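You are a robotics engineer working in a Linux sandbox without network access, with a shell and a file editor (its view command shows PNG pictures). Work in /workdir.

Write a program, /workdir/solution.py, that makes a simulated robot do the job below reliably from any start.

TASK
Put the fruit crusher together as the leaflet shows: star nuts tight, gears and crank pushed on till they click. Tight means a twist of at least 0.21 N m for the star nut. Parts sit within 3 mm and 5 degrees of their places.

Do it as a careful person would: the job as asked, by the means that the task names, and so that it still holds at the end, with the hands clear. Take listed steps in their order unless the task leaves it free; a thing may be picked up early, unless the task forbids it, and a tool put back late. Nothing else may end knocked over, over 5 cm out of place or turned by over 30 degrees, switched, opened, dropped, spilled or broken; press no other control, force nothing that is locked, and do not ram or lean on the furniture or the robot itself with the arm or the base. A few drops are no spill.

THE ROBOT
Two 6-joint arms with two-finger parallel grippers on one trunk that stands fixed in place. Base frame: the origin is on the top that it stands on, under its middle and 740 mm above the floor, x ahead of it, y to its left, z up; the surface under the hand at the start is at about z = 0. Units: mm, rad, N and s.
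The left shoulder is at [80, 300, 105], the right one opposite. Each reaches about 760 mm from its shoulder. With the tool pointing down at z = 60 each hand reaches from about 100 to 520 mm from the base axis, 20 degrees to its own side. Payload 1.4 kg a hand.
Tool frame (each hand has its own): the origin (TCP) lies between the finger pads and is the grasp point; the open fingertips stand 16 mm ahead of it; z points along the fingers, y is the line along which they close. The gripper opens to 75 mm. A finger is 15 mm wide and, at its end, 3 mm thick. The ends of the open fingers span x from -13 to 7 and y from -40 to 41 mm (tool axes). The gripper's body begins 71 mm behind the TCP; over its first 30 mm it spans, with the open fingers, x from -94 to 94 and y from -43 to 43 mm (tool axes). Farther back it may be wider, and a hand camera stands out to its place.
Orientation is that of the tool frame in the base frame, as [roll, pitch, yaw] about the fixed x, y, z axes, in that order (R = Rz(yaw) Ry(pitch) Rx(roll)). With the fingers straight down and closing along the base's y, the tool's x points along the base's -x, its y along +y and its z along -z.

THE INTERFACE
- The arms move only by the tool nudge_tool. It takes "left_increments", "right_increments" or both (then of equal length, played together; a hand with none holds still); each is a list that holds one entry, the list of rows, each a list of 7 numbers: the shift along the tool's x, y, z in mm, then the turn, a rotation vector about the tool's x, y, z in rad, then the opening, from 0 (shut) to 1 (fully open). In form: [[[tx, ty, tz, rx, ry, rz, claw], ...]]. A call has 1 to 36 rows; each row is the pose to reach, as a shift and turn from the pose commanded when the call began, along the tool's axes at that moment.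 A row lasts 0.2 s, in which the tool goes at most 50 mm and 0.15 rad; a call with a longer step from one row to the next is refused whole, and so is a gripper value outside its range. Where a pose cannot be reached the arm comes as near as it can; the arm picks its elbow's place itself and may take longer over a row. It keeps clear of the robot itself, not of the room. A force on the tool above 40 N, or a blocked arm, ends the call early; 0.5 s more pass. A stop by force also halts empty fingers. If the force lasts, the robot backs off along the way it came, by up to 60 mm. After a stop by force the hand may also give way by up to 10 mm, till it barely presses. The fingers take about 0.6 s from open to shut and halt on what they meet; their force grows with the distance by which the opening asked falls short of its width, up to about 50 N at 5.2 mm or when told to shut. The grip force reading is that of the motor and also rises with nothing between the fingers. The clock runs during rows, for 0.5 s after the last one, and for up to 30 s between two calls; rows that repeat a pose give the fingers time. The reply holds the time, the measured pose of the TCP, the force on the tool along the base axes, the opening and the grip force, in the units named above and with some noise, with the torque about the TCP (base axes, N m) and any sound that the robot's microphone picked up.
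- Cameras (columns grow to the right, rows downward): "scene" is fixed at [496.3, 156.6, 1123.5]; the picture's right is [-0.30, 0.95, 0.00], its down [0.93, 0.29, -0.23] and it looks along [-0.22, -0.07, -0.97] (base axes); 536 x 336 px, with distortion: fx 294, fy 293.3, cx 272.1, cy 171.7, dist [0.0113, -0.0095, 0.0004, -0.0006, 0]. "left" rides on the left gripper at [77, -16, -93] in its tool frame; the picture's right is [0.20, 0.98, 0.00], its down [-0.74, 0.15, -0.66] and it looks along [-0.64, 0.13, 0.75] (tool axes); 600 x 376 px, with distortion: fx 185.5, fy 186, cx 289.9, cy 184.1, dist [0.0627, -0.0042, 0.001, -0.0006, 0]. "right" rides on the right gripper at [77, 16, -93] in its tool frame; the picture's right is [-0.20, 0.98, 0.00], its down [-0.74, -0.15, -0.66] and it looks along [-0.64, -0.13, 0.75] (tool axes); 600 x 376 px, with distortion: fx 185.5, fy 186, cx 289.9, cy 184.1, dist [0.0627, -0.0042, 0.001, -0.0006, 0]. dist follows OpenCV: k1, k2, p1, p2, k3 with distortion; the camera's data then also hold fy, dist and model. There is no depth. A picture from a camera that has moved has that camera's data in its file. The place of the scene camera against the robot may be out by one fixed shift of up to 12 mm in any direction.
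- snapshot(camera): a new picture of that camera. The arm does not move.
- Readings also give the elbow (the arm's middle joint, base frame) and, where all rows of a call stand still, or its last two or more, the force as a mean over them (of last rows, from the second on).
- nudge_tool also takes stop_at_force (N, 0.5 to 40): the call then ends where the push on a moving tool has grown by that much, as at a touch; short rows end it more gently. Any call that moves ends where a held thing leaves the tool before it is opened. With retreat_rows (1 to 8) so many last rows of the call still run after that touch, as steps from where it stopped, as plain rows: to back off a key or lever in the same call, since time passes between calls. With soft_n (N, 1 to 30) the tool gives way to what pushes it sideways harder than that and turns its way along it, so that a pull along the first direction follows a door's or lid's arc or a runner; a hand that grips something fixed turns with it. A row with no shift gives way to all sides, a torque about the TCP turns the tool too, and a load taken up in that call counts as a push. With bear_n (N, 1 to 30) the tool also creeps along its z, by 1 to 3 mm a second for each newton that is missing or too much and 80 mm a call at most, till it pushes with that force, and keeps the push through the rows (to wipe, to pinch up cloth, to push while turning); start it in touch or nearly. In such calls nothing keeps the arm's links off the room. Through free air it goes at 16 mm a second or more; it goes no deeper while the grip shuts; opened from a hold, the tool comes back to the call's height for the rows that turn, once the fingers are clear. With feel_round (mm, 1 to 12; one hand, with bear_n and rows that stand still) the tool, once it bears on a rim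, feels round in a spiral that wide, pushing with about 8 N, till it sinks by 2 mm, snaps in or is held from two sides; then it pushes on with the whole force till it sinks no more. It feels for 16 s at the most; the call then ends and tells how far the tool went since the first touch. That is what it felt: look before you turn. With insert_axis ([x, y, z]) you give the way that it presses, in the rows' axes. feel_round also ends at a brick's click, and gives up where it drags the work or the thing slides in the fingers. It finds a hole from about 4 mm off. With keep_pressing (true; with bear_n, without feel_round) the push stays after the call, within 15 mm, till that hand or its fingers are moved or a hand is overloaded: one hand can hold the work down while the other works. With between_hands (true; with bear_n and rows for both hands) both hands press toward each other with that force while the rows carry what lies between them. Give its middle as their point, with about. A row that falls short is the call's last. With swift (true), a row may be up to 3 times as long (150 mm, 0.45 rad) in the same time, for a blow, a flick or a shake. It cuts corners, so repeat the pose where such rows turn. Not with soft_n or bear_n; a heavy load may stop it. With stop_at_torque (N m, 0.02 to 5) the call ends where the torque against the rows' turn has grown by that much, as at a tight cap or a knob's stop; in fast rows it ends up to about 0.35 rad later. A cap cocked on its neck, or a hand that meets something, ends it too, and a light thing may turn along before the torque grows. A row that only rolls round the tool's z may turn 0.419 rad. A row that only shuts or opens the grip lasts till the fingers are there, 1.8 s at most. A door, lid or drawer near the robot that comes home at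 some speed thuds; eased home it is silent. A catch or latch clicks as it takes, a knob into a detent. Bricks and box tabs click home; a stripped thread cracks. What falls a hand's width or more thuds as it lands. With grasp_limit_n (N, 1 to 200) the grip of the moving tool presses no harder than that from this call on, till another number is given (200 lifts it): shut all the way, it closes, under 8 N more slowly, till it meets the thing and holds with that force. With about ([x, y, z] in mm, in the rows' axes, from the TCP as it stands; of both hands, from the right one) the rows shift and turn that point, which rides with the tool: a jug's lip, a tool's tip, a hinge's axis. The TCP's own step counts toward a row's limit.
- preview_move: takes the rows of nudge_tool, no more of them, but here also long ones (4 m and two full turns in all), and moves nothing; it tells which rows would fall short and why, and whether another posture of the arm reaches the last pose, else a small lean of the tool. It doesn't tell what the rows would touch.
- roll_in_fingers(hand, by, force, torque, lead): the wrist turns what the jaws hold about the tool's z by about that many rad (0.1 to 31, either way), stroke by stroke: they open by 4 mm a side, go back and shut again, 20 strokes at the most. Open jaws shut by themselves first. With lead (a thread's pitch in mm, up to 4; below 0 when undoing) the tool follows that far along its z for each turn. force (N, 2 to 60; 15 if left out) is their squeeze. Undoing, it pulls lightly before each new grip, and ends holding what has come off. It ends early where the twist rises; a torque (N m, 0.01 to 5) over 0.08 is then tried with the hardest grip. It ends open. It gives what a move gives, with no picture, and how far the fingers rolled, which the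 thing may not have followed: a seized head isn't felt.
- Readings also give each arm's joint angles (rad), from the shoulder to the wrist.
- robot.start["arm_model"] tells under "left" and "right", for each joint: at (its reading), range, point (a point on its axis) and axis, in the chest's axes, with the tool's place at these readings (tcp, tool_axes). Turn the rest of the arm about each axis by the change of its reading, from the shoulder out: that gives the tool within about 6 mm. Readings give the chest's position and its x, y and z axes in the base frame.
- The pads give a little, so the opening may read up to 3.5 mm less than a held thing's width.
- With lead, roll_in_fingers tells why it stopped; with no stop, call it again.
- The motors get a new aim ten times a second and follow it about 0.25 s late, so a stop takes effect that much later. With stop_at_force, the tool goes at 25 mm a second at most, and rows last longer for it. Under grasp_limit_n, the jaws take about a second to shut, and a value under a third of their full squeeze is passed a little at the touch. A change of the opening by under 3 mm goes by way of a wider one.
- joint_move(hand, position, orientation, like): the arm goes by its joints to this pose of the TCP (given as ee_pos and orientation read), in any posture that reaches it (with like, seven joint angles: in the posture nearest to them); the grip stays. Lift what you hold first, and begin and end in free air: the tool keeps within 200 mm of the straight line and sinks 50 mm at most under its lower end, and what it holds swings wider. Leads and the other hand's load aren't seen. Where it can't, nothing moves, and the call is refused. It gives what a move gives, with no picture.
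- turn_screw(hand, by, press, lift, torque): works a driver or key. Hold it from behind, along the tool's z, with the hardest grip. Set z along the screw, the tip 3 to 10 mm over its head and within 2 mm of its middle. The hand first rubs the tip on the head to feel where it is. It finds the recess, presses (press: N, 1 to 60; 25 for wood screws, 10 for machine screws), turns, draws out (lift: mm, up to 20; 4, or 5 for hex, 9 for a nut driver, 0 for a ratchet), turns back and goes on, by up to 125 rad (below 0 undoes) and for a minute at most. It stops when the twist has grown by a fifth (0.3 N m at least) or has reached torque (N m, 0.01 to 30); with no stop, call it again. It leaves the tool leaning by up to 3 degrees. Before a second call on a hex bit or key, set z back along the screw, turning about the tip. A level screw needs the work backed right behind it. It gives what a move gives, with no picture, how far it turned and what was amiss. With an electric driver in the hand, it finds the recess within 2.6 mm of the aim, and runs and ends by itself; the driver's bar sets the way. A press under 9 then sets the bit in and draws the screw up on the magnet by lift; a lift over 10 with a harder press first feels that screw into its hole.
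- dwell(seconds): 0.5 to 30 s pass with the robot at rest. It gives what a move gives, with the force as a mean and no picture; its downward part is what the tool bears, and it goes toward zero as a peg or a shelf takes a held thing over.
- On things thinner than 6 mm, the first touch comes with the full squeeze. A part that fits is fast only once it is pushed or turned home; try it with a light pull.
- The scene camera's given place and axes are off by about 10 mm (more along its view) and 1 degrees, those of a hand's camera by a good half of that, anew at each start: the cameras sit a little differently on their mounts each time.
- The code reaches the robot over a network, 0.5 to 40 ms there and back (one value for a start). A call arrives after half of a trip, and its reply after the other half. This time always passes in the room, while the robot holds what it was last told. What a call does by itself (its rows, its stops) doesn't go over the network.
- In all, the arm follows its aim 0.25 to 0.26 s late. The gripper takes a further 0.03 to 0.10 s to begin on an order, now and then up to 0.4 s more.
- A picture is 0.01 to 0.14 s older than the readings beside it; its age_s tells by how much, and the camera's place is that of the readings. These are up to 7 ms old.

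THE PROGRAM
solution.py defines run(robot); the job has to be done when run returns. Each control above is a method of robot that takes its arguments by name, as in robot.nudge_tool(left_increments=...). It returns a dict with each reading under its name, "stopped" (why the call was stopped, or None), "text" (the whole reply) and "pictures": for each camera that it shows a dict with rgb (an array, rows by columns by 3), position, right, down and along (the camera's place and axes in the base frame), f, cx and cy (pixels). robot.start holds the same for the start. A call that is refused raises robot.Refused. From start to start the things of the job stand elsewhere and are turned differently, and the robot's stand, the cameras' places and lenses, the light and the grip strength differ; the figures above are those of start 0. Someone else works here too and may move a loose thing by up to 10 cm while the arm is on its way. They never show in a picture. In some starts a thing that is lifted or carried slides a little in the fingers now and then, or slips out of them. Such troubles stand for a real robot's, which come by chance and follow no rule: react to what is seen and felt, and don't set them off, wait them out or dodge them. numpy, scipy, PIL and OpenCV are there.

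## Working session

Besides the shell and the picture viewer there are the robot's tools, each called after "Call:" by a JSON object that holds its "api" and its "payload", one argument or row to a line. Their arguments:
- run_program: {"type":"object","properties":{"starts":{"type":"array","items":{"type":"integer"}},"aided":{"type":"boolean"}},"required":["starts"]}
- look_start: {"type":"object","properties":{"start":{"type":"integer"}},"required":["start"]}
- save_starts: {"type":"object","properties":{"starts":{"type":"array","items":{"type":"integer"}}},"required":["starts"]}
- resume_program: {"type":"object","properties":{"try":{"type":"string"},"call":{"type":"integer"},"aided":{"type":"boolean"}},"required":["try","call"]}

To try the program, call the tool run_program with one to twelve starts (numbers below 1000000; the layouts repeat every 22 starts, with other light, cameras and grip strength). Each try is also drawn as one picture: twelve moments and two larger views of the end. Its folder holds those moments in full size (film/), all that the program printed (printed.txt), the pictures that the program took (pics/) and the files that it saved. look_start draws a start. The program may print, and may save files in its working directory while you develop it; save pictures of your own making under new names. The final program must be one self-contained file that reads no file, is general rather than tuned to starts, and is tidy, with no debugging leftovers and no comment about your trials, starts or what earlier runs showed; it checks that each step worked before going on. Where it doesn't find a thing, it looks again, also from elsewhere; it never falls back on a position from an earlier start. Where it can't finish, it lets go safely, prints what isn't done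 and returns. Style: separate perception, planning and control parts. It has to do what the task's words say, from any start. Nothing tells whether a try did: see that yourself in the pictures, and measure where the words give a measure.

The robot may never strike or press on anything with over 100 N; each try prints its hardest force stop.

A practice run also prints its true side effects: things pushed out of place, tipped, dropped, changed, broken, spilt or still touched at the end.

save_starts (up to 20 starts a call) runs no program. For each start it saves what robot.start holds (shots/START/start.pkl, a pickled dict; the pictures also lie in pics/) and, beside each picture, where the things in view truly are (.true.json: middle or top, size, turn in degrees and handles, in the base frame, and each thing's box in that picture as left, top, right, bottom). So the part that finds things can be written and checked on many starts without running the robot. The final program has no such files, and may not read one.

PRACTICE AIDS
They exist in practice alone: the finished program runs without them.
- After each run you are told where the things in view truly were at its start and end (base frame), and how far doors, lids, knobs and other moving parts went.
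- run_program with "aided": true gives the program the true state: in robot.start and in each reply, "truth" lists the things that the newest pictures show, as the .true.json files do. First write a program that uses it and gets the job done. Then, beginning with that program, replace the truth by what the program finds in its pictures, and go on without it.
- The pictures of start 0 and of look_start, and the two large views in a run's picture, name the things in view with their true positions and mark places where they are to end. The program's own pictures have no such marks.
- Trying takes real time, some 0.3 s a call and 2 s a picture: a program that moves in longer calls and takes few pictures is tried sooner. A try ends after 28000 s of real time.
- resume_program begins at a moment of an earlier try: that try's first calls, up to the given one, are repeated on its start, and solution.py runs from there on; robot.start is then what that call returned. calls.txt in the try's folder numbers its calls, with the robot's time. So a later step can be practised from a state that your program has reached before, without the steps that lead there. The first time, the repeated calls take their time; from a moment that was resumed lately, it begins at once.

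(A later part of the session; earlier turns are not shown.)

```bash
cd /workdir; cat src/f_belief.py src/g_world.py src/i_eyes.py
```

```text
# ======================================================================
# Belief: one Kalman filter over the robot's errors and the things' poses
# ======================================================================

def spread(millimetres, degrees):
    """The covariance of a twist, from standard deviations along and about the three axes."""
    return np.diag(np.r_[np.broadcast_to(millimetres, 3), np.broadcast_to(degrees, 3) * DEG] ** 2)


def in_axes_of(t, covariance):
    """Re-expresses the covariance of a twist in the axes of t, about the same point."""
    a = adjoint(pose(t[:3, :3].T))
    return a @ covariance @ a.T


class Belief:
    def __init__(self):
        self.covariance, self.unknowns = np.zeros((0, 0)), []

    def add(self, unknown, covariance):
        unknown.index = slice(len(self.covariance), len(self.covariance) + 6)
        self.unknowns.append(unknown)
        self.covariance = np.pad(self.covariance, (0, 6))
        self.loosen(unknown, covariance)

    def loosen(self, unknown, covariance, keep=1.0):
        """Keeps that share of the unknown's error and adds a new error to it."""
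        self.covariance[unknown.index] *= keep
        self.covariance[:, unknown.index] *= keep
        self.covariance[unknown.index, unknown.index] += covariance

    def covariance_of(self, jacobian):
        return jacobian @ self.covariance @ jacobian.T

    def fuse(self, jacobian, information, pull):
        """Takes in a measurement of jacobian @ errors; pull() is information @ (measured - believed)."""
        shared = self.covariance @ jacobian.T
        gain = shared @ np.linalg.inv(np.eye(6) + information @ jacobian @ shared)
        self.covariance -= gain @ information @ shared.T
        self.covariance = (self.covariance + self.covariance.T) / 2
        done = np.zeros(len(gain))
        for _ in range(2):
            correction = gain @ (pull() + information @ jacobian @ done) - done
            done += correction
            for unknown in self.unknowns:
                unknown.correct(correction[unknown.index])


class Offsets:
    """One error for each joint of an arm."""

    def __init__(self, belief, deviations):
        self.values = np.zeros(6)
        belief.add(self, np.diag(np.square(deviations)))

    def correct(self, change):
        self.values = self.values + change


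class Body:
    """A pose on a parent (None is the room), known up to a small twist in its own axes."""

    def __init__(self, belief, parent, local, covariance):
        self.belief, self.parent, self.local = belief, parent, local
        belief.add(self, covariance)

    @property
    def pose(self):
        return self.parent.pose @ self.local if self.parent else self.local

    def correct(self, change):
        self.local = self.local @ from_twist(change)

    def jacobian(self):
        """How the body moves in the room with each of the belief's errors."""
        jacobian = self.parent.jacobian() if self.parent else np.zeros((6, len(self.belief.covariance)))
        jacobian[:, self.index] += adjoint(self.pose)
        return jacobian

    def jacobian_from(self, other):
        """How the body moves against another one, in its own axes."""
        return adjoint(inverse(self.pose)) @ (self.jacobian() - other.jacobian())

    def put(self, parent, room_pose, covariance):
        """Forgets the earlier pose."""
        self.parent, self.local = parent, inverse(parent.pose) @ room_pose if parent else room_pose
        self.belief.loosen(self, covariance, keep=0.0)


class Linkage:
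    """Where an arm truly is, from the angles that its motors read."""

    SAG = np.array([0, 0.9, 1.0, 6.5, 22, 0]) * 1e-3
    PLAY = np.array([2.8, 0.5, 0.4, 0.4, 1.0, 1.3]) * 1e-3
    WOBBLE = np.array([1.5, 1.2, 1.2, 2.0, 2.0, 2.0]) * 1e-3

    def __init__(self, belief, chest, side):
        self.belief, self.side = belief, side
        self.foot = Body(belief, chest, inverse(chest.local) @ shift(*arm_foot(side)), spread(1.2, 0.15))
        self.offsets = Offsets(belief, np.array([14, 14, 14, 55, 28, 38]) * 1e-3)
        self.wobble = Offsets(belief, self.WOBBLE)
        self.motors, self.bend = None, np.zeros(6)
        self.tool = Body(belief, self, shift(0.5, 0, 1.5), spread(0.8, 0.15))
        self.camera = Body(belief, self.tool, camera_mount(side), spread((4, 4, 6.5), 0.5))

    def read(self, motors, direction):
        """New motor angles; direction is the way each joint is being pulled, from -1 to 1."""
        if self.motors is not None:
            travel = np.abs(motors - self.motors).max()
            keep = math.exp(-travel / 0.5) * (0.95 if travel > 0.003 else 1.0)
            self.wobble.values = self.wobble.values * keep
            self.belief.loosen(self.wobble, np.diag(self.WOBBLE ** 2) * (1 - keep ** 2), keep)
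        self.motors = motors
        self.bend = self.SAG * gravity_torques(self.side, motors) - self.PLAY * direction

    @property
    def errors(self):
        return self.offsets.values + self.wobble.values + self.bend

    @property
    def base(self):
        return self.foot.pose @ shift(*-arm_foot(self.side))

    @property
    def pose(self):
        return self.base @ forward(self.side, self.motors + self.errors)

    def jacobian(self):
        jacobian = self.foot.jacobian()
        screws = adjoint(self.base) @ joint_screws(self.side, self.motors + self.errors)
        jacobian[:, self.offsets.index] += screws
        jacobian[:, self.wobble.index] += screws
        return jacobian

    def room(self, motors):
        """How far the joints are from the ends of their useful ranges, both as they are read and truly."""
        return np.minimum(joint_room(motors), joint_room(motors + self.errors) + 0.02)

    def links_at(self, motors):
        base = self.base
        return [base @ link for link in link_poses(self.side, motors + self.errors)]

    def tool_at(self, motors):
        return self.base @ forward(self.side, motors + self.errors) @ self.tool.local

    def motors_for(self, tool):
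        return backward(self.side, inverse(self.base) @ tool @ inverse(self.tool.local)) - self.errors


# ======================================================================
# The world as the robot believes it to be
# ======================================================================

WORK_AREA = ((100, 545), (-620, 700))


def about_middle(shape, room_pose, covariance):
    """The covariance of a shape's twist, from one in the room's axes about its middle."""
    a = adjoint(shift(*shape.middle) @ pose(room_pose[:3, :3].T))
    return a @ covariance @ a.T


class Thing(Body):
    def __init__(self, belief, kind):
        super().__init__(belief, None, np.eye(4), np.zeros((6, 6)))
        self.kind, self.shape, self.known = kind, kind.shape, False

    @property
    def middle(self):
        return apply(self.pose, self.shape.middle)

    def put(self, parent, room_pose, covariance):
        super().put(parent, room_pose, covariance)
        self.known = True

    def about_middle(self, room_pose, covariance):
        return about_middle(self.shape, room_pose, covariance)

    def about_parent(self, covariance):
        """The covariance of the thing's twist, from one in its parent's axes."""
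        a = adjoint(inverse(self.local))
        return a @ covariance @ a.T


class Hand(Linkage):
    """An arm with its gripper."""

    def __init__(self, belief, chest, name):
        super().__init__(belief, chest, SIDES[name])
        self.name, self.camera_shape = name, camera_shape(SIDES[name])
        self.gap, self.held, self.grip = FULL_GAP, None, None

    def fingers(self, tool, gap):
        return [(finger, tool @ shift(y=sign * gap / 2)) for finger, sign in zip(FINGERS, SIGNS)]

    def bodies(self):
        """The shapes of the whole arm, each with its pose."""
        tool, links = self.tool.pose, self.links_at(self.motors)
        return (self.fingers(tool, self.gap) + [(PALM, tool), (self.camera_shape, tool)]
                + [(shape, links[k]) for k, shape in LINK_SHAPES.items()])


class World:
    def __init__(self):
        self.belief = Belief()
        chest = Body(self.belief, None, shift(z=105) @ rot_y(-1 * DEG), spread((5, 4, 3.5), (0.6, 1.0, 1.8)))
        self.hands = [Hand(self.belief, chest, name) for name in SIDES]
        self.things = []
        self.board, self.frame = self.add(BOARD), self.add(FRAME)
        self.board.local = shift(np.mean(WORK_AREA[0]), 0, BOARD_TOP)

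    def add(self, kind):
        self.things.append(Thing(self.belief, kind))
        return self.things[-1]

    def other(self, hand):
        return self.hands[hand is self.hands[0]]

    def holder(self, thing):
        return next((hand for hand in self.hands if hand.held is thing), None)

    def beyond_board(self, point):
        """How far a point lies beyond the board's nearest edge, and the way out over that edge."""
        local = apply(inverse(self.board.pose), point)[:2]
        beyond = np.abs(local) - self.board.shape.high[:2]
        return beyond.max(), self.board.pose[:3, beyond.argmax()] * np.sign(local[beyond.argmax()])

    def ground(self, point):
        return BOARD_TOP if not self.board.known or self.beyond_board(point)[0] < 0 else 0.0

    def has_room(self, shape, placed):
        """Whether the shape stays out of the known things."""
        points = apply(placed, shape.skin(shape.radius / 4))
        return all(thing.shape.outside_by(apply(inverse(thing.pose), points)).min() > -3 for thing in self.things
                   if thing.known and thing is not self.board
                   and norm(thing.middle - apply(placed, shape.middle)) < thing.shape.radius + shape.radius)
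# ======================================================================
# Perception II: looking at things that are roughly known
# ======================================================================

GOOD_FIT, SURE_FIT = 0.42, 0.5
OPEN_FINGERS = open_fingers_shape()


class Eyes:
    def __init__(self, robot, world):
        self.robot, self.world, self.rng = robot, world, np.random.default_rng(0)
        self.board_hues = {}
        given = robot.start["pictures"]["scene"]
        axes = np.column_stack([given["right"], given["down"], given["along"]])
        self.scene_camera = Body(world.belief, None, pose(Rotation.from_matrix(axes).as_matrix(), given["position"]),
                                 spread((11, 11, 18), 0.8))

    def overview(self):
        """A new picture of the scene camera."""
        picture = Picture(self.robot.snapshot(camera="scene")["pictures"]["scene"], self.scene_camera)
        picture.covers = [(shape, inverse(picture.pose) @ placed)
                          for hand in self.world.hands for shape, placed in hand.bodies()]
        self.gauge_light(picture)
        return picture

    def picture(self, hand):
        """A new picture of a hand's camera."""
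        picture = Picture(self.robot.snapshot(camera=hand.name)["pictures"][hand.name], hand.camera)
        bodies = hand.bodies()[:3] + self.world.other(hand).bodies()
        picture.covers = [(shape, inverse(hand.camera.pose) @ placed) for shape, placed in bodies]
        self.gauge_light(picture)
        return picture

    def covers(self, picture, but=None):
        back = inverse(picture.pose)
        return picture.covers + [(thing.shape, back @ thing.pose) for thing in self.world.things
                                 if thing.known and thing is not but]

    def gauge_light(self, picture):
        """Finds the colour that the bare board has in the picture."""
        board = self.world.board
        grid = np.stack(np.meshgrid(np.arange(-140, 141, 20), np.arange(-400, 401, 20), 0), -1).reshape(-1, 3)
        points = apply(inverse(picture.pose) @ board.pose, grid)
        points = points[picture.in_sight(points, self.covers(picture, board), margin=6.0)]
        colours = self.board_hues.setdefault(picture.camera, [])
        if len(points) > 12 or not colours:
            pixels = picture.project(points)[None] if len(points) > 12 else self.rng.random((1, 500, 2)) * picture.size
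            colours.append(np.median(picture.colours(pixels)[0], axis=0))
        hue = np.median([colour / colour[1] for colour in colours], axis=0)
        picture.board_colour = hue * math.sqrt(colours[-1][1] * np.median([colour[1] for colour in colours]))

    def sight(self, picture, thing, slack=0.0, twist=np.zeros(6)):
        """Fits the thing near where it is believed to be, or a twist away; slack is a covariance to search beyond that."""
        covariance = self.world.belief.covariance_of(thing.jacobian_from(picture.camera))
        covariance = 1.5 * covariance + slack + thing.about_middle(thing.pose, spread(0.3, 0.2))
        return fit_shape(picture, thing.shape, inverse(picture.pose) @ thing.pose @ from_twist(twist), covariance,
                         self.covers(picture, thing), self.rng)

    def follow(self, picture, thing, slack=None):
        """Learns from the picture where the thing is, and tells whether it was seen.

        If it fits poorly where it should be, it is sought as far around as the covariance slack.
        """
        sighting = self.sight(picture, thing)
        if slack is not None and sighting.score < 0.62:
            twists = self.rng.multivariate_normal(np.zeros(6), slack, 14) * np.linspace(0, 1.3, 14)[:, None]
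            other = max((self.sight(picture, thing, slack / 4, twist) for twist in twists),
                        key=lambda s: s.score * (s.length > 0.6 * sighting.length))
            if other.score > max(sighting.score + 0.07, GOOD_FIT + 0.03) and other.length > 40:
                self.world.belief.loosen(thing, slack)
                sighting = other
        seen = sighting.score > GOOD_FIT and sighting.length > 40
        if seen:
            self.accept(picture, thing, thing.shape, sighting, thing.kind.round)
        return seen

    def accept(self, picture, body, shape, sighting, is_round=False):
        """Takes a sighting into the belief, allowing for errors that all of its edges share."""
        middle = apply(sighting.placed, shape.middle)
        pixel, reach = norm(middle) / picture.focal[0], min(shape.radius, norm(middle) / 2)
        across = math.hypot(0.1, 0.15 * pixel)
        shared = spread((across, across, across * max(norm(middle) / reach, 1)), across / reach / DEG)
        to_body = adjoint(inverse(sighting.placed) @ axes_pose(middle, X, middle))
        shared = to_body @ shared @ to_body.T + is_round * np.diag([0, 0, 0, 0, 0, 1.0])
        damping = np.linalg.inv(np.eye(6) + sighting.information @ shared)

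        def pull():
            residual = to_twist(inverse(body.pose) @ picture.pose @ sighting.placed)
            return damping @ (sighting.information @ residual + sighting.pull)

        self.world.belief.fuse(body.jacobian_from(picture.camera), damping @ sighting.information, pull)

    def find_own_fingers(self, hand, picture):
        """Finds how the camera sits on the hand, from the open fingers in its picture."""
        covariance = self.world.belief.covariance_of(hand.tool.jacobian_from(hand.camera))
        expected = inverse(hand.camera.local)
        sighting = max((fit_shape(picture, OPEN_FINGERS, expected, 1.5 * covariance, [], self.rng) for _ in range(3)),
                       key=lambda s: s.score)
        if sighting.score > 0.45:
            self.accept(picture, hand.tool, OPEN_FINGERS, sighting)
        return sighting
```

```bash
cd /workdir; cat src/h_pictures.py src/j_finding.py
```

```text
# ======================================================================
# Perception I: pictures, and fitting a shape's edges to a picture
# ======================================================================

def soft_step(x):
    return 1 / (1 + np.exp(-np.clip(x, -20, 20)))


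def tint_likeness(colours, board_colour, tint):
    """How much each colour looks like the tint, from 0 to 1, in the light that falls on the board."""
    logs = np.log((np.maximum(colours, 0) + 4) / (board_colour + 4).astype(np.float32))
    light, red, blue = logs[..., 1], logs[..., 0] - logs[..., 1], logs[..., 2] - logs[..., 1]
    if tint == "board":
        return soft_step((light + 0.2) / 0.12)
    if tint == "brass":
        return soft_step((0.5 * red - blue - 0.38) / 0.07)
    if tint == "red":
        return soft_step((red + 0.5 * blue - 0.33) / 0.06)
    green = soft_step((-red - 0.35 * blue - 0.14) / 0.035)
    if tint == "green":
        return green
    if tint == "black":
        dark = soft_step((-light - 1.0 + 1.5 * np.clip(blue - red, 0, 0.35)) / 0.12)
        return dark * (1 - green) * soft_step((0.3 - red) / 0.05) * soft_step((blue + 0.4) / 0.07)
    neutral = soft_step((blue - red - 0.18) / 0.04) * (1 - green)
    return neutral * soft_step((light + (0.65 if tint == "white" else 1.2)) / 0.13)


class Picture:
    """An image with its lens; covers are the robot's parts, in the camera's axes."""

    def __init__(self, shot, camera):
        self.image = cv2.GaussianBlur(shot["rgb"].astype(np.float32), (0, 0), 0.6)
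        self.size = np.array(self.image.shape[1::-1])
        self.focal = np.array([shot["f"], shot.get("fy", shot["f"])])
        self.centre = np.array([shot["cx"], shot["cy"]])
        self.distortion = np.array(shot.get("dist", np.zeros(5)))
        self.camera, self.covers, self.board_colour = camera, [], None

    @property
    def pose(self):
        return self.camera.pose

    def project(self, points):
        """The pixels of points that are given in the camera's axes."""
        depth = np.maximum(points[..., 2], 1e-3)
        x, y = points[..., 0] / depth, points[..., 1] / depth
        k1, k2, p1, p2, _ = self.distortion
        r2 = np.minimum(x * x + y * y, 6)
        gain = 1 + k1 * r2 + k2 * r2 * r2
        return np.stack([x * gain + 2 * p1 * x * y + p2 * (r2 + 2 * x * x),
                         y * gain + p1 * (r2 + 2 * y * y) + 2 * p2 * x * y], -1) * self.focal + self.centre

    def in_sight(self, points, covers, margin=1.0):
        """Which of the points, given in the camera's axes, are in the image and behind no cover."""
        pixels = self.project(points)
        seen = (points[:, 2] > 20) & (pixels > 3).all(1) & (pixels < self.size - 4).all(1)
        for shape, placed in covers:
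            if seen.any():
                back = inverse(placed)
                seen[seen] = ~shape.hides(back[:3, 3], apply(back, points[seen]), margin)
        return seen

    def colours(self, pixels):
        """The colours at a two-dimensional array of pixels."""
        return cv2.remap(self.image, pixels.astype(np.float32), None, cv2.INTER_CUBIC, borderMode=cv2.BORDER_REPLICATE)

    def likeness(self, colours, tint):
        return tint_likeness(colours, self.board_colour, tint)


class Evidence:
    """Maps of the edges and tints in a part of a picture, to score many placings of a contour at once."""

    def __init__(self, picture, low, high):
        self.picture, self.low = picture, np.clip(low, 0, picture.size - 4).astype(int)
        high = np.clip(high, self.low + 4, picture.size).astype(int)
        self.crop, self.maps = picture.image[self.low[1]:high[1], self.low[0]:high[0]], {}
        dx, dy = (cv2.Sobel(self.crop, cv2.CV_32F, *order, scale=1 / 8) for order in ((1, 0), (0, 1)))
        xx, xy, yy = (cv2.transform(product, np.ones((1, 3))) for product in (dx * dx, dx * dy, dy * dy))
        slopes = [np.sqrt(np.maximum(c * c * xx + 2 * c * s * xy + s * s * yy, 0))
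                  for c, s, _ in (map(float, heading(k * PI / 6)) for k in range(6))]
        self.layers = {None: [slope / (slope + 10) for slope in slopes]}

    def read(self, tint, blur, layer, pixels):
        """Values from a blurred map of a tint, or with no tint from those of the edges' six directions."""
        if tint not in self.layers:
            self.layers[tint] = [self.picture.likeness(self.crop, tint)]
        if (tint, blur) not in self.maps:
            self.maps[tint, blur] = np.array([np.pad(cv2.GaussianBlur(values, (0, 0), blur), 1)
                                              for values in self.layers[tint]])
        at = np.clip(pixels + (1.5 - self.low).astype(np.float32), 0, np.float32(self.crop.shape[1::-1]) + 1)
        return self.maps[tint, blur][layer, at[..., 1].astype(np.int32), at[..., 0].astype(np.int32)]

    def scores(self, contour, pixels, blur):
        """How well the contour fits with its points at each of these sets of pixels."""
        pixels, weights = pixels.astype(np.float32), (contour.weights / contour.weights.sum()).astype(np.float32)
        layer = np.round(np.arctan2(contour.normals[:, 1], contour.normals[:, 0]) / (PI / 6)).astype(int) % 6
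        scores = self.read(None, blur, layer, pixels) @ weights
        for tint in set(contour.edges.tints[contour.rim]):
            rim = contour.rim & (contour.edges.tints == tint)
            step = ((0.8 + 0.6 * blur) * contour.normals[rim]).astype(np.float32)
            inside, outside = (self.read(TINTS[tint], blur, 0, pixels[:, rim] + k * step) for k in (-1, 1))
            scores += 0.7 * (inside - outside) @ weights[rim]
        return scores


class Contour:
    """The edges that a shape would show in a picture, and how they move with a twist of the shape."""

    def __init__(self, picture, shape, placed, covers, most=350):
        eye = inverse(placed)[:3, 3]
        edges, outline = shape.edges_seen_from(eye)
        seen = picture.in_sight(apply(placed, edges.points), covers)
        self.share = edges.lengths[seen].sum() / max(edges.lengths.sum(), 1e-6)
        stride = max(int(math.ceil(seen.sum() / most)), 1)
        index = np.flatnonzero(seen)[::stride]
        self.picture, self.edges, outline = picture, edges[index], outline[index]
        self.outward = unit(self.edges.normals.sum(1))
        self.move_to(placed)
        rays = self.edges.points - eye
        beside = unit(np.cross(rays, self.edges.directions))
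        beside *= np.sign((beside * self.outward).sum(1))[:, None]
        passing = rays + beside * np.linalg.norm(rays, axis=1, keepdims=True) * 2 / picture.focal[0]
        self.rim = outline & (self.edges.tints > 0) & ~shape.hides(eye, eye + 3 * passing, 0.0)
        self.outward = np.where(outline[:, None], beside, self.outward)
        self.move_to(placed)
        self.length = stride * self.lengths.sum()
        self.weights = np.minimum(stride * self.lengths, 6) * self.edges.crispness * np.where(outline, 1, 0.6)

    def move_to(self, placed):
        points = self.edges.points
        self.pixels = self.picture.project(apply(placed, points))
        shifted = self.picture.project(apply(placed, points + 0.05 * np.eye(3)[:, None]))
        by_shift = np.moveaxis(shifted - self.pixels, 0, -1) / 0.05
        self.jacobian = np.concatenate([by_shift, np.cross(points[:, None], by_shift)], -1)
        along = np.einsum("nij,nj->ni", by_shift, self.edges.directions)
        self.lengths = np.linalg.norm(along, axis=1) * self.edges.lengths
        normals = unit(np.c_[-along[:, 1], along[:, 0]])
        self.normals = normals * np.where(np.einsum("ni,nij,nj->n", normals, by_shift, self.outward) < 0, -1, 1)[:, None]
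        self.slopes = np.einsum("ni,nij->nj", self.normals, self.jacobian)

    def likeness(self, colours):
        """For colours that are sampled across each edge, how much they look like its tint."""
        result = np.zeros(colours.shape[:2], np.float32)
        for tint in set(self.edges.tints[self.rim]):
            rows = self.rim & (self.edges.tints == tint)
            result[rows] = self.picture.likeness(colours[rows], TINTS[tint])
        return result

    def nearest_edges(self, reach):
        """For each point the way to the likeliest edge along its normal, that edge's clarity, and the tint's fall."""
        steps = np.arange(-math.ceil(2 * reach) - 2.5, math.ceil(2 * reach) + 2.6, 0.5)
        across = self.pixels[:, None] + self.normals[:, None] * steps[:, None]
        along = np.c_[self.normals[:, 1], -self.normals[:, 0]][:, None]
        colours = sum(self.picture.colours(across + k * along) for k in (-1, 0, 1)) / 3
        slope = np.linalg.norm(colours[:, 2:] - colours[:, :-2], axis=2)[:, 1:-1]
        likeness = self.likeness(colours)
        fall = likeness[:, :-6] - likeness[:, 6:]
        before, here, after, steps = slope[:, :-2], slope[:, 1:-1], slope[:, 2:], steps[3:-3]
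        appeal = np.sqrt(here) * np.exp(-0.5 * (steps / (1.5 * reach)) ** 2) * (1 + 1.5 * np.clip(fall, -0.4, 1))
        appeal[(here < before) | (here <= after) | (here < 2.5)] = 0
        rows, best = np.arange(len(appeal)), appeal.argmax(1)
        a, b, c = before[rows, best], here[rows, best], after[rows, best]
        found = appeal[rows, best] > 0
        ways = np.where(found, steps[best] + 0.25 * (a - c) / np.minimum(a - 2 * b + c, -1e-6), 0)
        return ways, found * b / (b + 6), fall[:, len(steps) // 2]

    def search(self, covariance, rng):
        """The twist, within the covariance, that lays the edges best on the picture."""
        wander, prior = self.wander(covariance), np.linalg.inv(covariance)
        evidence = Evidence(self.picture, self.pixels.min(0) - 3 * wander - 8, self.pixels.max(0) + 3 * wander + 8)
        mean, scatter = np.zeros(6), covariance
        for blur in np.geomspace(np.clip(wander / 2.5, 1, 4), 0.7, 3 if wander < 4 else 6):
            twists = rng.multivariate_normal(mean, scatter, 400 if wander < 4 else 900, method="cholesky")
            twists[0] = mean
            pixels = (twists @ self.jacobian.reshape(-1, 6).T).reshape(len(twists), -1, 2) + self.pixels
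            scores = evidence.scores(self, pixels, blur) - 0.002 * ((twists @ prior) * twists).sum(1)
            elite = twists[np.argsort(-scores)[:25]]
            mean, scatter = elite[:6].mean(0), 1.3 * np.cov(elite.T) + 1e-4 * covariance
        return mean

    def wander(self, covariance):
        """By how many pixels the edges may be off."""
        return math.sqrt(np.percentile(((self.slopes @ covariance) * self.slopes).sum(1), 85))


@dataclass
class Sighting:
    """A shape's pose in a camera's axes, with what the picture tells about it and how well it fits."""
    placed: np.ndarray
    information: np.ndarray = field(default_factory=lambda: np.zeros((6, 6)))
    pull: np.ndarray = field(default_factory=lambda: np.zeros(6))
    edges: float = 0.0
    tint: float = 0.0
    share: float = 0.0
    length: float = 0.0

    @property
    def score(self):
        return 0.7 * self.edges + 0.3 * self.tint


def measure_edges(contour, reach):
    """The ways to the picture's edges, and the weight of each in a least-squares fit."""
    ways, clarity, _ = contour.nearest_edges(reach)
    return ways, clarity * contour.weights / (6 * (0.25 * reach + 0.1) ** 2)


def robust(weights, residuals, reach):
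    return weights / (1 + (residuals / (0.7 * reach)) ** 2) ** 2


def judge(contour, placed):
    """The sighting of a shape at the pose that its contour is in."""
    ways, clarity, fall = contour.nearest_edges(0.7)
    weights = robust(clarity * contour.weights / (6 * 0.28 ** 2), ways, 0.7)
    hits = np.minimum(1.6 * clarity, 1) * np.exp(-0.5 * (ways / 0.6) ** 2)
    edges = np.average(hits, weights=contour.weights)
    rim = contour.rim & (contour.weights > 0)
    tint = np.average(fall[rim], weights=contour.weights[rim]) if rim.sum() > 4 else edges
    return Sighting(placed, (contour.slopes.T * weights) @ contour.slopes, contour.slopes.T @ (weights * ways),
                    edges, tint, contour.share, contour.length)


def fit_shape(picture, shape, expected, covariance, covers, rng):
    """Finds the shape near its expected pose in the camera's axes; covariance is that of a twist of it."""
    contour = Contour(picture, shape, expected, covers, most=130)
    if len(contour.pixels) < 12:
        return Sighting(expected, share=contour.share)
    placed, prior = expected, np.linalg.inv(covariance)
    if contour.wander(covariance) > 1.0:
        placed = expected @ from_twist(contour.search(covariance, rng))
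    contour = Contour(picture, shape, placed, covers)
    for count, reach in enumerate((2.0, 1.5, 1.0, 0.8, 0.7)):
        if len(contour.pixels) < 12:
            return Sighting(expected, share=contour.share)
        ways, weights = measure_edges(contour, reach)
        strayed, step = to_twist(inverse(expected) @ placed), np.zeros(6)
        for _ in range(4):
            weighted = contour.slopes.T * robust(weights, ways - contour.slopes @ step, reach)
            step = np.linalg.solve(weighted @ contour.slopes + prior, weighted @ ways - prior @ strayed)
        placed = placed @ from_twist(step)
        if count == 1:
            contour = Contour(picture, shape, placed, covers)
        else:
            contour.move_to(placed)
    return judge(contour, placed)


# ======================================================================
# Perception III: finding things that may lie anywhere
# ======================================================================

CELL = 3.0
TINT_GROUPS = (("green",), ("red",), ("white", "grey", "black"), ("brass",))


@dataclass
class Find:
    """A thing of some kind that a picture shows, with the covariance that its way of lying allows."""
    kind: Kind
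    sighting: Sighting
    covariance: np.ndarray


class Finder:
    def __init__(self, eyes):
        self.eyes, self.world = eyes, eyes.world

    def patches(self, picture, tints, height, farthest):
        """The middles and areas of tinted patches that no known thing explains, the largest first."""
        xs, ys = np.arange(*WORK_AREA[0], CELL), np.arange(*WORK_AREA[1], CELL)
        points = grid(xs, ys, height)
        seen = apply(inverse(picture.pose), points)
        colours = picture.colours(picture.project(seen).reshape(len(xs), len(ys), 2))
        tinted = np.max([picture.likeness(colours, tint) for tint in tints], axis=0).ravel() > 0.5
        tinted &= np.linalg.norm(seen, axis=1) < farthest
        tinted[tinted] = picture.in_sight(seen[tinted], self.eyes.covers(picture, self.world.board), margin=4.0)
        mask = cv2.morphologyEx(tinted.reshape(len(xs), len(ys)).astype(np.uint8), cv2.MORPH_CLOSE, np.ones((3, 3)))
        _, _, stats, middles = cv2.connectedComponentsWithStats(mask)
        patches = [(np.array([xs[0] + CELL * row, ys[0] + CELL * column, height]), CELL ** 2 * cells)
                   for (column, row), cells in zip(middles[1:], stats[1:, cv2.CC_STAT_AREA])]
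        return sorted(patches, key=lambda patch: -patch[1])

    def ways_to_lie(self, kind, spot):
        """The poses that a thing can have at a spot, and how freely it may depart from them."""
        step = np.clip(12 / kind.shape.radius, 10 * DEG, 30 * DEG)
        turns = [rot_z(yaw) @ rest for rest in kind.rests
                 for yaw in np.arange(0, 2 * PI / (kind.symmetry if abs(rest[2, 2]) > 0.99 else 1) - 0.01, step)]
        beyond, outward = self.world.beyond_board(spot)
        if kind is FRAME or abs(beyond) > min(kind.shape.radius + 8, 45):
            level = BOARD_TOP if kind is FRAME or beyond < 0 else 0.0
            return [kind.standing(t, *spot[:2], level) for t in turns], spread((3, 3, 0.4), (0.4, 0.4, step / 3 / DEG))
        poses = [kind.standing(t, *spot[:2], BOARD_TOP if beyond < 2 else 0.0) for t in turns]
        for tilt in (10, 20, 30) if kind.round else (20,):
            leaning = turn(np.cross(Z, outward) * tilt * DEG * min(30 / kind.shape.radius, 1))
            poses += [kind.standing(leaning @ t, *spot[:2], 1.0) for t in turns]
        lean = min(150 / kind.shape.radius, 6)
        return poses, spread(4, (lean, lean, step / 3 / DEG))

    def best_fit(self, picture, evidence, kind, spot):
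        """The likeliest pose of a thing of this kind around a spot."""
        back, covers, shape = inverse(picture.pose), self.eyes.covers(picture, self.world.board), kind.shape
        pixel = norm(apply(back, spot)) / picture.focal[0]
        reach = max(kind.patch_offset * shape.radius, 9)
        blur = round(float(np.clip(shape.radius / 35 / pixel, 1.2, 3.5)), 1)
        steps = np.linspace(-reach, reach, 2 * int(reach / (1.5 * blur * pixel) + 1) + 1)
        offsets, guesses = grid(steps, steps, 0), []
        poses, covariance = self.ways_to_lie(kind, spot)
        for placed in poses:
            contour = Contour(picture, shape, back @ placed, picture.covers, most=90)
            if len(contour.pixels) > 12 and contour.share > 0.3:
                points = apply(back @ placed, contour.edges.points) + (offsets @ back[:3, :3].T)[:, None]
                scores = evidence.scores(contour, picture.project(points), blur)
                guesses.append((scores.max(), moved(placed, offsets[scores.argmax()])))
        finds = []
        for _, placed in sorted(guesses, key=lambda guess: -guess[0])[:5]:
            search = about_middle(shape, placed, covariance + spread(1.5 + shape.radius / 30, 0.5))
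            sighting = fit_shape(picture, shape, back @ placed, search, covers, self.eyes.rng)
            if sighting.share > 0.45 and self.world.has_room(shape, picture.pose @ sighting.placed):
                finds.append(Find(kind, sighting, covariance))
        return max(finds, key=lambda find: find.sighting.score, default=None)

    def identify(self, picture, evidence, kinds, spot, area):
        """What a patch most likely is, or None."""
        finds = [self.best_fit(picture, evidence, kind, spot) for kind in kinds
                 if kind.patch_area[0] < area < kind.patch_area[1]]
        best = max(filter(None, finds), key=lambda find: find.sighting.score, default=None)
        return best if best and best.sighting.score > SURE_FIT else None

    def place(self, picture, thing, find):
        """Takes a find into the belief."""
        placed = picture.pose @ find.sighting.placed
        level = thing.kind.at_rest(placed, self.world.ground(apply(placed, thing.shape.middle)))
        if find.covariance[2, 2] < 1:
            eye, middle = picture.pose[:3, 3], apply(placed, thing.shape.middle)
            sinking = apply(level, thing.shape.middle)[2] - middle[2]
            placed = moved(level, (middle - eye) * [1, 1, 0] * sinking / (middle - eye)[2])
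        thing.put(None, placed, thing.about_middle(placed, find.covariance + spread((20, 20, 0), (0, 0, 10))))
        self.eyes.accept(picture, thing, thing.shape, find.sighting, thing.kind.round)

    def scan(self, picture, farthest=380.0):
        """Finds in the picture what it can of the things whose places are not known."""
        evidence = Evidence(picture, np.zeros(2), picture.size)
        for tints in TINT_GROUPS:
            things = [thing for thing in self.world.things if thing.kind.tint in tints]
            if all(thing.known for thing in things):
                continue
            height = 70.0 if self.world.frame in things else 22.0
            for spot, area in self.patches(picture, tints, height, farthest)[:10]:
                wanted = {thing.kind: thing for thing in things if not thing.known}
                covers = self.eyes.covers(picture, self.world.board)
                if wanted and picture.in_sight(apply(inverse(picture.pose), spot[None]), covers[len(picture.covers):])[0]:
                    rivals = dict.fromkeys(thing.kind for thing in things if thing.kind in wanted or thing.kind.small)
                    find = self.identify(picture, evidence, rivals, spot, area)
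                    if find and find.kind in wanted:
                        self.place(picture, wanted[find.kind], find)
```

```bash
cd /workdir; cat src/k_space.py src/l_plans.py
```

```text
# ======================================================================
# Planning I: clearance and routes through free air
# ======================================================================

class Setback(Exception):
    """A step did not go as planned; the message says what was seen or felt."""


FAR = 30.0
STAND = Shape([cylinder(48, 0, 900, corners=8),
               Solid(grid((-400, -60), (-500, 600), 0)[[0, 1, 3, 2]], grid((-500, -340), (-500, 600), 700)[[0, 1, 3, 2]])]
              + [solid for s in SIGNS for solid in (cylinder(48, 0, 150, at=(60, 300 * s), corners=8),
                                                    box(22, 98, *span(s, 195, 405), 0, 24))], 50.0)
HAND_HULL = np.vstack([PALM.corners, grid((-76, 6), (-48, 48), -60.7), PAD + 20 * Y, PAD - 20 * Y])


@functools.cache
def hand_skin(shape, fine):
    """Points on a part of the hand; the fine ones lie closest at the fingertips."""
    if not fine:
        return shape.skin(20)
    points = shape.skin(12)
    return np.vstack([points[points[:, 2] < -15], shape.skin(4)[shape.skin(4)[:, 2] > -15]]) if shape in FINGERS else points


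class Space:
    """What a hand has to keep clear of."""

    def __init__(self, world, hand, ignore=(), other_arm=True):
        self.world, self.hand = world, hand
        bodies = [(thing.shape, thing.pose) for thing in world.things
                  if thing.known and thing not in ignore and thing.parent is not hand.tool and thing is not world.board]
        bodies += [(STAND, np.eye(4)), (BLOCK, world.board.pose)]
        bodies += world.other(hand).bodies() if other_arm else []
        self.bodies = [(shape, inverse(placed), apply(placed, shape.corners)) for shape, placed in bodies]
        self.on_board = inverse(world.board.pose)

    def height(self, points):
        """How far points are from the board and the table."""
        beside = (np.abs(apply(self.on_board, points)[..., :2]) - self.world.board.shape.high[:2]).max(-1)
        return np.minimum(points[..., 2], np.maximum(beside, points[..., 2] - BOARD_TOP))

    def distances(self, points, far=FAR):
        """From each point to the nearest body, as far as far."""
        flat = points.reshape(-1, 3)
        result, low, high = np.full(len(flat), far), flat.min(0) - far, flat.max(0) + far
        for shape, back, corners in self.bodies:
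            if (corners.max(0) > low).all() and (corners.min(0) < high).all():
                local = apply(back, flat)
                near = np.flatnonzero(((local > shape.low - far) & (local < shape.high + far)).all(1))
                if len(near):
                    result[near] = np.minimum(result[near], shape.outside_by(local[near]))
        return result.reshape(points.shape[:-1])

    def clearance(self, motors, gap, held=None, fine=False):
        """For a stack of joint angles, how far arm, hand and what it holds are from the bodies and from the floor."""
        hand = self.hand
        parts = hand.fingers(np.eye(4), gap) + [(PALM, np.eye(4)), (hand.camera_shape, np.eye(4))]
        skin = [apply(placed, hand_skin(shape, fine)) for shape, placed in parts]
        skin += [apply(held.local, held.shape.skin(15))] if held else []
        links = hand.links_at(motors)
        points = apply(links[5] @ shift(*TOOL_OUT) @ hand.tool.local, np.vstack(skin))
        balls = np.stack([apply(links[link], middle) for link, middle in LINK_BALLS], 1)
        nearest = np.minimum(self.distances(points), LINK_SHAPES[1].outside_by(
            apply(inverse(links[1]), points).reshape(-1, 3)).reshape(points.shape[:-1])).min(1)
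        nearest = np.minimum(nearest, self.distances(balls, FAR + LINK_RADIUS).min(1) - LINK_RADIUS)
        return nearest, np.minimum(self.height(points).min(1), self.height(balls).min(1) - LINK_RADIUS)

    def free(self, motors, gap, held=None, fine=False):
        return np.minimum(*self.clearance(motors, gap, held, fine))

    def route(self, start, goal, gap, held=None):
        """Joint angles to pass through from start to goal, keeping well clear except near those two."""
        hand, rng, ends = self.hand, np.random.default_rng(1), np.array([start, goal])
        tips, margins = hand.tool_at(ends)[:, :3, 3], self.free(ends, gap, held) - 2

        def clear(motors, slope):
            away = np.linalg.norm(hand.tool_at(motors)[:, None, :3, 3] - tips, axis=2)
            return self.free(motors, gap, held) > np.minimum((margins + slope * away).min(1), 6 + 70 * slope)

        @functools.cache
        def passable(a, b, slope):
            path = np.linspace(stops[a], stops[b], int(sweep(stops[a], stops[b]) / 20) + 5)[1:-1]
            return all(clear(path[k::3], slope).all() for k in (1, 2, 0))

        stops = [start, goal]
        for end in ends:
            tool = hand.tool_at(end)
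            stops += [hand.motors_for(moved(tool @ shift(z=-back), up * Z)) for back in (0, 40) for up in (30, 70, 130)]
            stops += [hand.motors_for(moved(tool, 40 * heading(k * PI / 2) + 80 * Z)) for k in range(4)]
            stops += [end - angle * np.eye(6)[1] for angle in (0.15, 0.35, 0.6)]
        middle = ends.mean(0) * [1, 0, 0, 0, 0, 1] + [0, -0.1, 1.3, 1.2, PI / 2, 0]
        stops += list(middle + np.linspace(0, 1, 14)[:, None] * rng.normal(0, [0.6, 0.3, 0.3, 0.2, 0.4, 0.6], (14, 6)))
        stops = np.array(stops[:2] + [stop for stop in stops[2:] if hand.room(stop) > -0.02])
        for slope in (0.2, 0.1, 0.01):
            lengths = sweep(stops[:, None], stops) + 150
            if not passable(0, 1, slope):
                lengths[:, 2 + np.flatnonzero(~clear(stops[2:], slope))] = np.inf
            for _ in range(400):
                before, way = dijkstra(lengths, indices=0, return_predecessors=True)[1], [1]
                while way[0] > 0:
                    way.insert(0, before[way[0]])
                if way[0] < 0:
                    break
                blocked = next((leg for leg in zip(way, way[1:]) if not passable(*leg, slope)), None)
                if not blocked:
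                    return list(stops[way[1:]])
                lengths[blocked] = np.inf
        raise Setback(f"no free way for the {hand.name} arm")


def sweep(a, b):
    """Roughly how far the hand's parts travel between two sets of joint angles."""
    return np.linalg.norm((b - a) * [480, 520, 430, 260, 190, 130], axis=-1)


def awkwardness(hand, motors):
    """A cost for postures near the joints' ends, with a folded wrist, or far stretched; infinite if out of reach."""
    room = hand.room(motors)
    cost = (8 * np.maximum(0.2 - room, 0) + 3 * np.maximum(np.abs(motors[..., 4] - PI / 2) - 0.9, 0)
            + 0.1 * np.abs(motors[..., 5]) + np.maximum(1.0 - motors[..., 2], 0))
    return np.where(room > 0.05, cost, np.inf)
# ======================================================================
# Planning II: which hand takes a part, how, and where it is put down on the way
# ======================================================================

BACK_OFF, LIFT, HOVER = 35.0, 30.0, 5.0
PICK_PLAYS, DROP_PLAYS = (8.0, 4.0), (3.5, 2.0)
HOP_COST = 3.0
FIRST_TURN = 45 * DEG


class Station:
    """Equivalent poses in which a part is taken or left, and what each grip of each hand costs there.

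    The costs start as cheap guesses; the full check is made only for those that a plan relies on.
    """

    def __init__(self, spaces, grips, poses, extra=0.0, way_out=LIFT * Z, plays=DROP_PLAYS):
        self.spaces, self.grips, self.poses, self.way_out, self.choices = spaces, grips, poses, way_out, plays
        self.tools = poses[:, None] @ np.array([grip.tool for grip in grips])
        self.costs = np.array([self.guess(space) for space in spaces]) + np.reshape(extra, (-1, 1))
        self.plays = {}

    def guess(self, space):
        hand = space.hand
        costs = np.maximum(awkwardness(hand, hand.motors_for(self.tools)),
                           awkwardness(hand, hand.motors_for(moved(self.tools, self.way_out))))
        tools = self.tools[np.isfinite(costs)]
        lowest = space.height(apply(tools, np.vstack([HAND_HULL, hand.camera_shape.corners[8::2]]))).min(-1)
        costs[np.isfinite(costs)] += np.where(lowest > -3, 0.5 * (1 + tools[:, 2, 2]), np.inf)
        return costs

    def carried(self, variant, grip):
        """Tool poses that are passed with the part in the hand."""
        return np.array([moved(self.tools[variant, grip], self.way_out * k) for k in (0.3, 0.6, 1)])

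    def check(self, arm, variant, grip):
        space, tool, width = self.spaces[arm], self.tools[variant, grip], self.grips[grip].width
        hand, leeway = space.hand, self.grips[grip].leeway
        backing = hand.motors_for(np.array([moved(tool @ shift(z=-back), up * Z)
                                            for back, up in ((0, 0), (12, 0), (BACK_OFF, 0), (BACK_OFF, 25))]))
        carrying = hand.motors_for(self.carried(variant, grip))
        best = np.inf, 0.0
        if hand.room(np.vstack([backing[:3], carrying])).min() > 0.03 and hand.room(backing[3]) > -0.1:
            for extra, play in enumerate(self.choices):
                if extra < best[0]:
                    beside, above = map(np.min, space.clearance(backing, min(width + 2 * play, FULL_GAP), fine=True))
                    if above + leeway > 1.0:
                        best = min(best, (extra + crowding(beside + leeway) + 1.5 * max(1 - above / 6, 0) ** 2, play))
        if best[0] < np.inf:
            best = best[0] + crowding(space.clearance(carrying, width, fine=True)[0].min() + leeway) / 2, best[1]
        self.costs[arm, variant, grip] += best[0]
        self.plays[arm, variant, grip] = best[1]


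class StudStation(Station):
    """A nut has to be turned onto its stud before it is let go."""

    def carried(self, variant, grip):
        turning = self.poses[variant] @ rot_z(-FIRST_TURN * np.array([0.5, 1])) @ self.grips[grip].tool
        return np.vstack([super().carried(variant, grip), moved(turning, 0.6 * self.way_out)])


def crowding(clearance):
    return 4 * max(1 - clearance / 8, 0) ** 2 if clearance > 0.3 else np.inf


def wrist_levers(hand, tools, points, direction):
    """With what lever a force along the direction at each point bends the wrist of a hand at each tool pose."""
    links = hand.links_at(np.nan_to_num(hand.motors_for(tools)))
    return np.linalg.norm([(np.cross(points - link[..., :3, 3], direction) * link[..., :3, axis]).sum(-1)
                           for link, axis in zip(links[3:], (1, 0, 2))], axis=0)


@dataclass
class Hop:
    """One carry: the hand takes the part at source with the grip and leaves it at target."""
    hand: Hand
    grip: Grip
    source: np.ndarray
    target: np.ndarray
    pick_play: float
    drop_play: float
    final: bool
    cost: float


def cheapest_chain(first, rests, last, most_hops):
    """The cheapest carries from first to last by way of rests, as (cost, [(from, to, arm, grip)])."""
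    grip_costs = np.array([grip.cost for grip in first.grips]) + HOP_COST
    takes, leaves = [first] + [take for _, take in rests], [leave for leave, _ in rests] + [last]
    taking = np.array([(s.costs.min(1) + grip_costs).ravel() for s in takes])
    leaving = np.array([s.costs.min(1).ravel() for s in leaves])
    reached, history, best = np.r_[0, np.full(len(rests), np.inf)], [], (np.inf, [])
    for _ in range(most_hops):
        holding = reached[:, None] + taking
        arriving = holding.min(0) + leaving
        history.append((holding.argmin(0), arriving.argmin(1)))
        if arriving[-1].min() < best[0]:
            chain, to = [], len(rests)
            for sources, holds in reversed(history):
                chain.insert(0, (takes[sources[holds[to]]], leaves[to], *divmod(holds[to], len(first.grips))))
                to = sources[holds[to]] - 1
            best = arriving[-1].min(), chain
        reached = np.r_[np.inf, arriving[:-1].min(1)]
    return best


def checked_chain(first, rests, last, most_hops):
    """The first carry of the cheapest chain that stands the full check, or None."""
    for _ in range(1500):
        cost, chain = cheapest_chain(first, rests, last, most_hops)
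        if not chain:
            return None
        uses = [(station, arm, station.costs[arm, :, grip].argmin(), grip)
                for source, target, arm, grip in chain for station in (source, target)]
        doubtful = [use for use in uses if use[1:] not in use[0].plays]
        if not doubtful:
            (source, arm, start, grip), (target, _, end, _) = uses[:2]
            return Hop(source.spaces[arm].hand, first.grips[grip], source.poses[start], target.poses[end],
                       source.plays[arm, start, grip], target.plays[arm, end, grip], target is last, cost)
        doubtful[0][0].check(*doubtful[0][1:])
    return None


class Planner:
    def __init__(self, world):
        self.world = world

    def seat_station(self, spaces, grips, seat):
        kind, frame = seat.kind, self.world.frame.pose
        outward = frame[:3, :3] @ seat.outward
        poses, extra = frame @ seat.local @ kind.symmetries, 0.0
        if kind is DISH:
            leans = np.array([6, 8, 11])
            poses = np.array([turned(p, -lean * DEG * p[:3, 1], apply(p, (kind.shape.low[0] + 3, 0, 0)))
                              for p in poses for lean in leans])
            extra = np.tile(leans / 5, 2)
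        elif kind in (WHITE_ROLLER, BLACK_ROLLER):
            drops = np.array([0, 5, 9])
            poses, extra = np.vstack([moved(poses, drop * Z) for drop in drops]), np.repeat(drops / 4, len(poses))
        elif kind in (NUT, CRANK):
            poses = poses[0] @ rot_z(np.arange(24) * PI / 12)
            extra = (1 + poses[:, 2, 0]) * (kind is CRANK)
        station = (StudStation if kind is NUT else Station)(spaces, grips, poses, extra, outward * (seat.travel + HOVER))
        station.costs[..., [not grip.mounts for grip in grips]] = np.inf
        if seat.clicks:
            station.costs += [wrist_levers(space.hand, station.tools, poses[0, :3, 3], outward) / 30 for space in spaces]
        return station

    def free_spots(self, space, part):
        """Places on the board with room around them: near the part, and near some within easy reach."""
        board, reach = self.world.board, part.shape.radius
        half = board.shape.high[:2] - max(0.8 * reach, 35)
        spots = apply(board.pose, grid(np.linspace(-half[0], half[0], 14), np.linspace(-half[1], half[1], 38), 15))
        room = space.distances(spots, 150.0) - reach
        wishes = [part.middle[:2], (430, 0), (400, 220), (400, -220), (260, 380), (260, -380)]
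        picks = {np.argmin(np.linalg.norm(spots[:, :2] - wish, axis=1) + 6 * np.maximum(55 - room, 0)) for wish in wishes}
        return [spots[k, :2] for k in sorted(picks) if room[k] > 12]

    def rest_stations(self, spaces, grips, part):
        """Pairs of stations, for leaving the part on the board and for taking it up again."""
        kind, pairs = part.kind, []
        rests = kind.rests[:2] if kind is NUT and part.pose[2, 2] < -0.5 else kind.rests[:1]
        tilts = [0.0] + [sign * kind.teeter * share for share in (0.5, 1) for sign in SIGNS if kind.teeter]
        for spot, rest in itertools.product(self.free_spots(spaces[0], part), rests):
            yaws = np.arange(0, 2 * PI / (kind.symmetry if rest[2, 2] > 0.9 else 1) - 0.01, PI / 6)
            for yaw in yaws:
                leans = [(abs(t), turn(t * axis) @ rest) for t in tilts for axis in ((X, Y) if t else (X,))]
                poses = np.array([kind.standing(rot_z(yaw) @ lean, *spot, BOARD_TOP) for _, lean in leans])
                extra = np.repeat([5 * tilt for tilt, _ in leans], kind.symmetry) + norm(spot - part.middle[:2]) / 600
                pairs.append((Station(spaces, grips, (poses[:, None] @ kind.symmetries).reshape(-1, 4, 4), extra),
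                              Station(spaces, grips, poses[0] @ kind.symmetries, 0.2, plays=PICK_PLAYS)))
        return pairs

    def first_station(self, spaces, part):
        """Where the part is now; in a hand, the grip that it is held with is the only one to begin with."""
        hand, kind = self.world.holder(part), part.kind
        if not hand:
            return Station(spaces, kind.grips, part.pose @ kind.symmetries, plays=PICK_PLAYS)
        actual = Grip(inverse(part.local), hand.grip.width, 1.0, hand.grip.mounts, leeway=1.5)
        station, use = Station(spaces, kind.grips + [actual], part.pose[None]), (self.world.hands.index(hand), 0, len(kind.grips))
        station.costs[:] = np.inf
        station.costs[use] = station.plays[use] = 0.0
        return station

    def next_hop(self, part, seat):
        """The first carry on the part's way to its seat."""
        spaces = [Space(self.world, hand, ignore=[part], other_arm=False) for hand in self.world.hands]
        first = self.first_station(spaces, part)
        last = self.seat_station(spaces, first.grips, seat)
        hop = checked_chain(first, [], last, 1)
        if not hop or hop.cost > 3 * HOP_COST:
            hop = checked_chain(first, self.rest_stations(spaces, first.grips, part), last, 4) or hop
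        if not hop:
            raise Setback(f"no way to take the {part.kind.name} to its seat")
        return hop


def view_for(space, point, distances, lowest=35 * DEG, toward=None, through=None):
    """Joint angles from which the hand's camera sees the point beside its fingers, with little travel.

    toward is a preferred direction from the point to the camera; the sight line may pass through one thing.
    """
    hand, rng = space.hand, np.random.default_rng(2)
    count = 4000
    outward = unit(rng.normal(size=(count, 3)) * [1, 1, 0])
    height = rng.uniform(math.sin(lowest), 1, (count, 1))
    outward = outward * np.sqrt(1 - height ** 2) + height * Z
    distance = rng.uniform(*distances, count)
    right = unit(np.cross(rng.normal(size=(count, 3)), outward))
    cameras = np.tile(np.eye(4), (count, 1, 1))
    cameras[:, :3] = np.stack([right, np.cross(right, outward), -outward, point + outward * distance[:, None]], -1)
    cameras = cameras @ rot_x(-rng.uniform(0.3, 0.5, count))
    motors = hand.motors_for(cameras @ inverse(hand.camera.local))
    costs = awkwardness(hand, motors) + sweep(hand.motors, motors) / 500 + (distance - distances[0]) / 60
    if toward is not None:
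        costs = costs + 3 * np.arccos(outward @ unit(toward))
    blinds = [(thing.shape, inverse(thing.pose)) for thing in space.world.things if thing.known and thing is not through]
    blinds += [(shape, inverse(placed)) for shape, placed in space.world.other(hand).bodies()]
    for k in np.argsort(np.nan_to_num(costs, nan=np.inf))[:min(np.isfinite(costs).sum(), 150)]:
        line = np.array([cameras[k, :3, 3], point + 12 * outward[k]])
        hidden = any(shape.hides(apply(back, line[0]), apply(back, line[1:]), 3.0)[0] for shape, back in blinds)
        if not hidden and space.free(motors[k][None], hand.gap, hand.held)[0] > 22:
            return motors[k]
    return None
```

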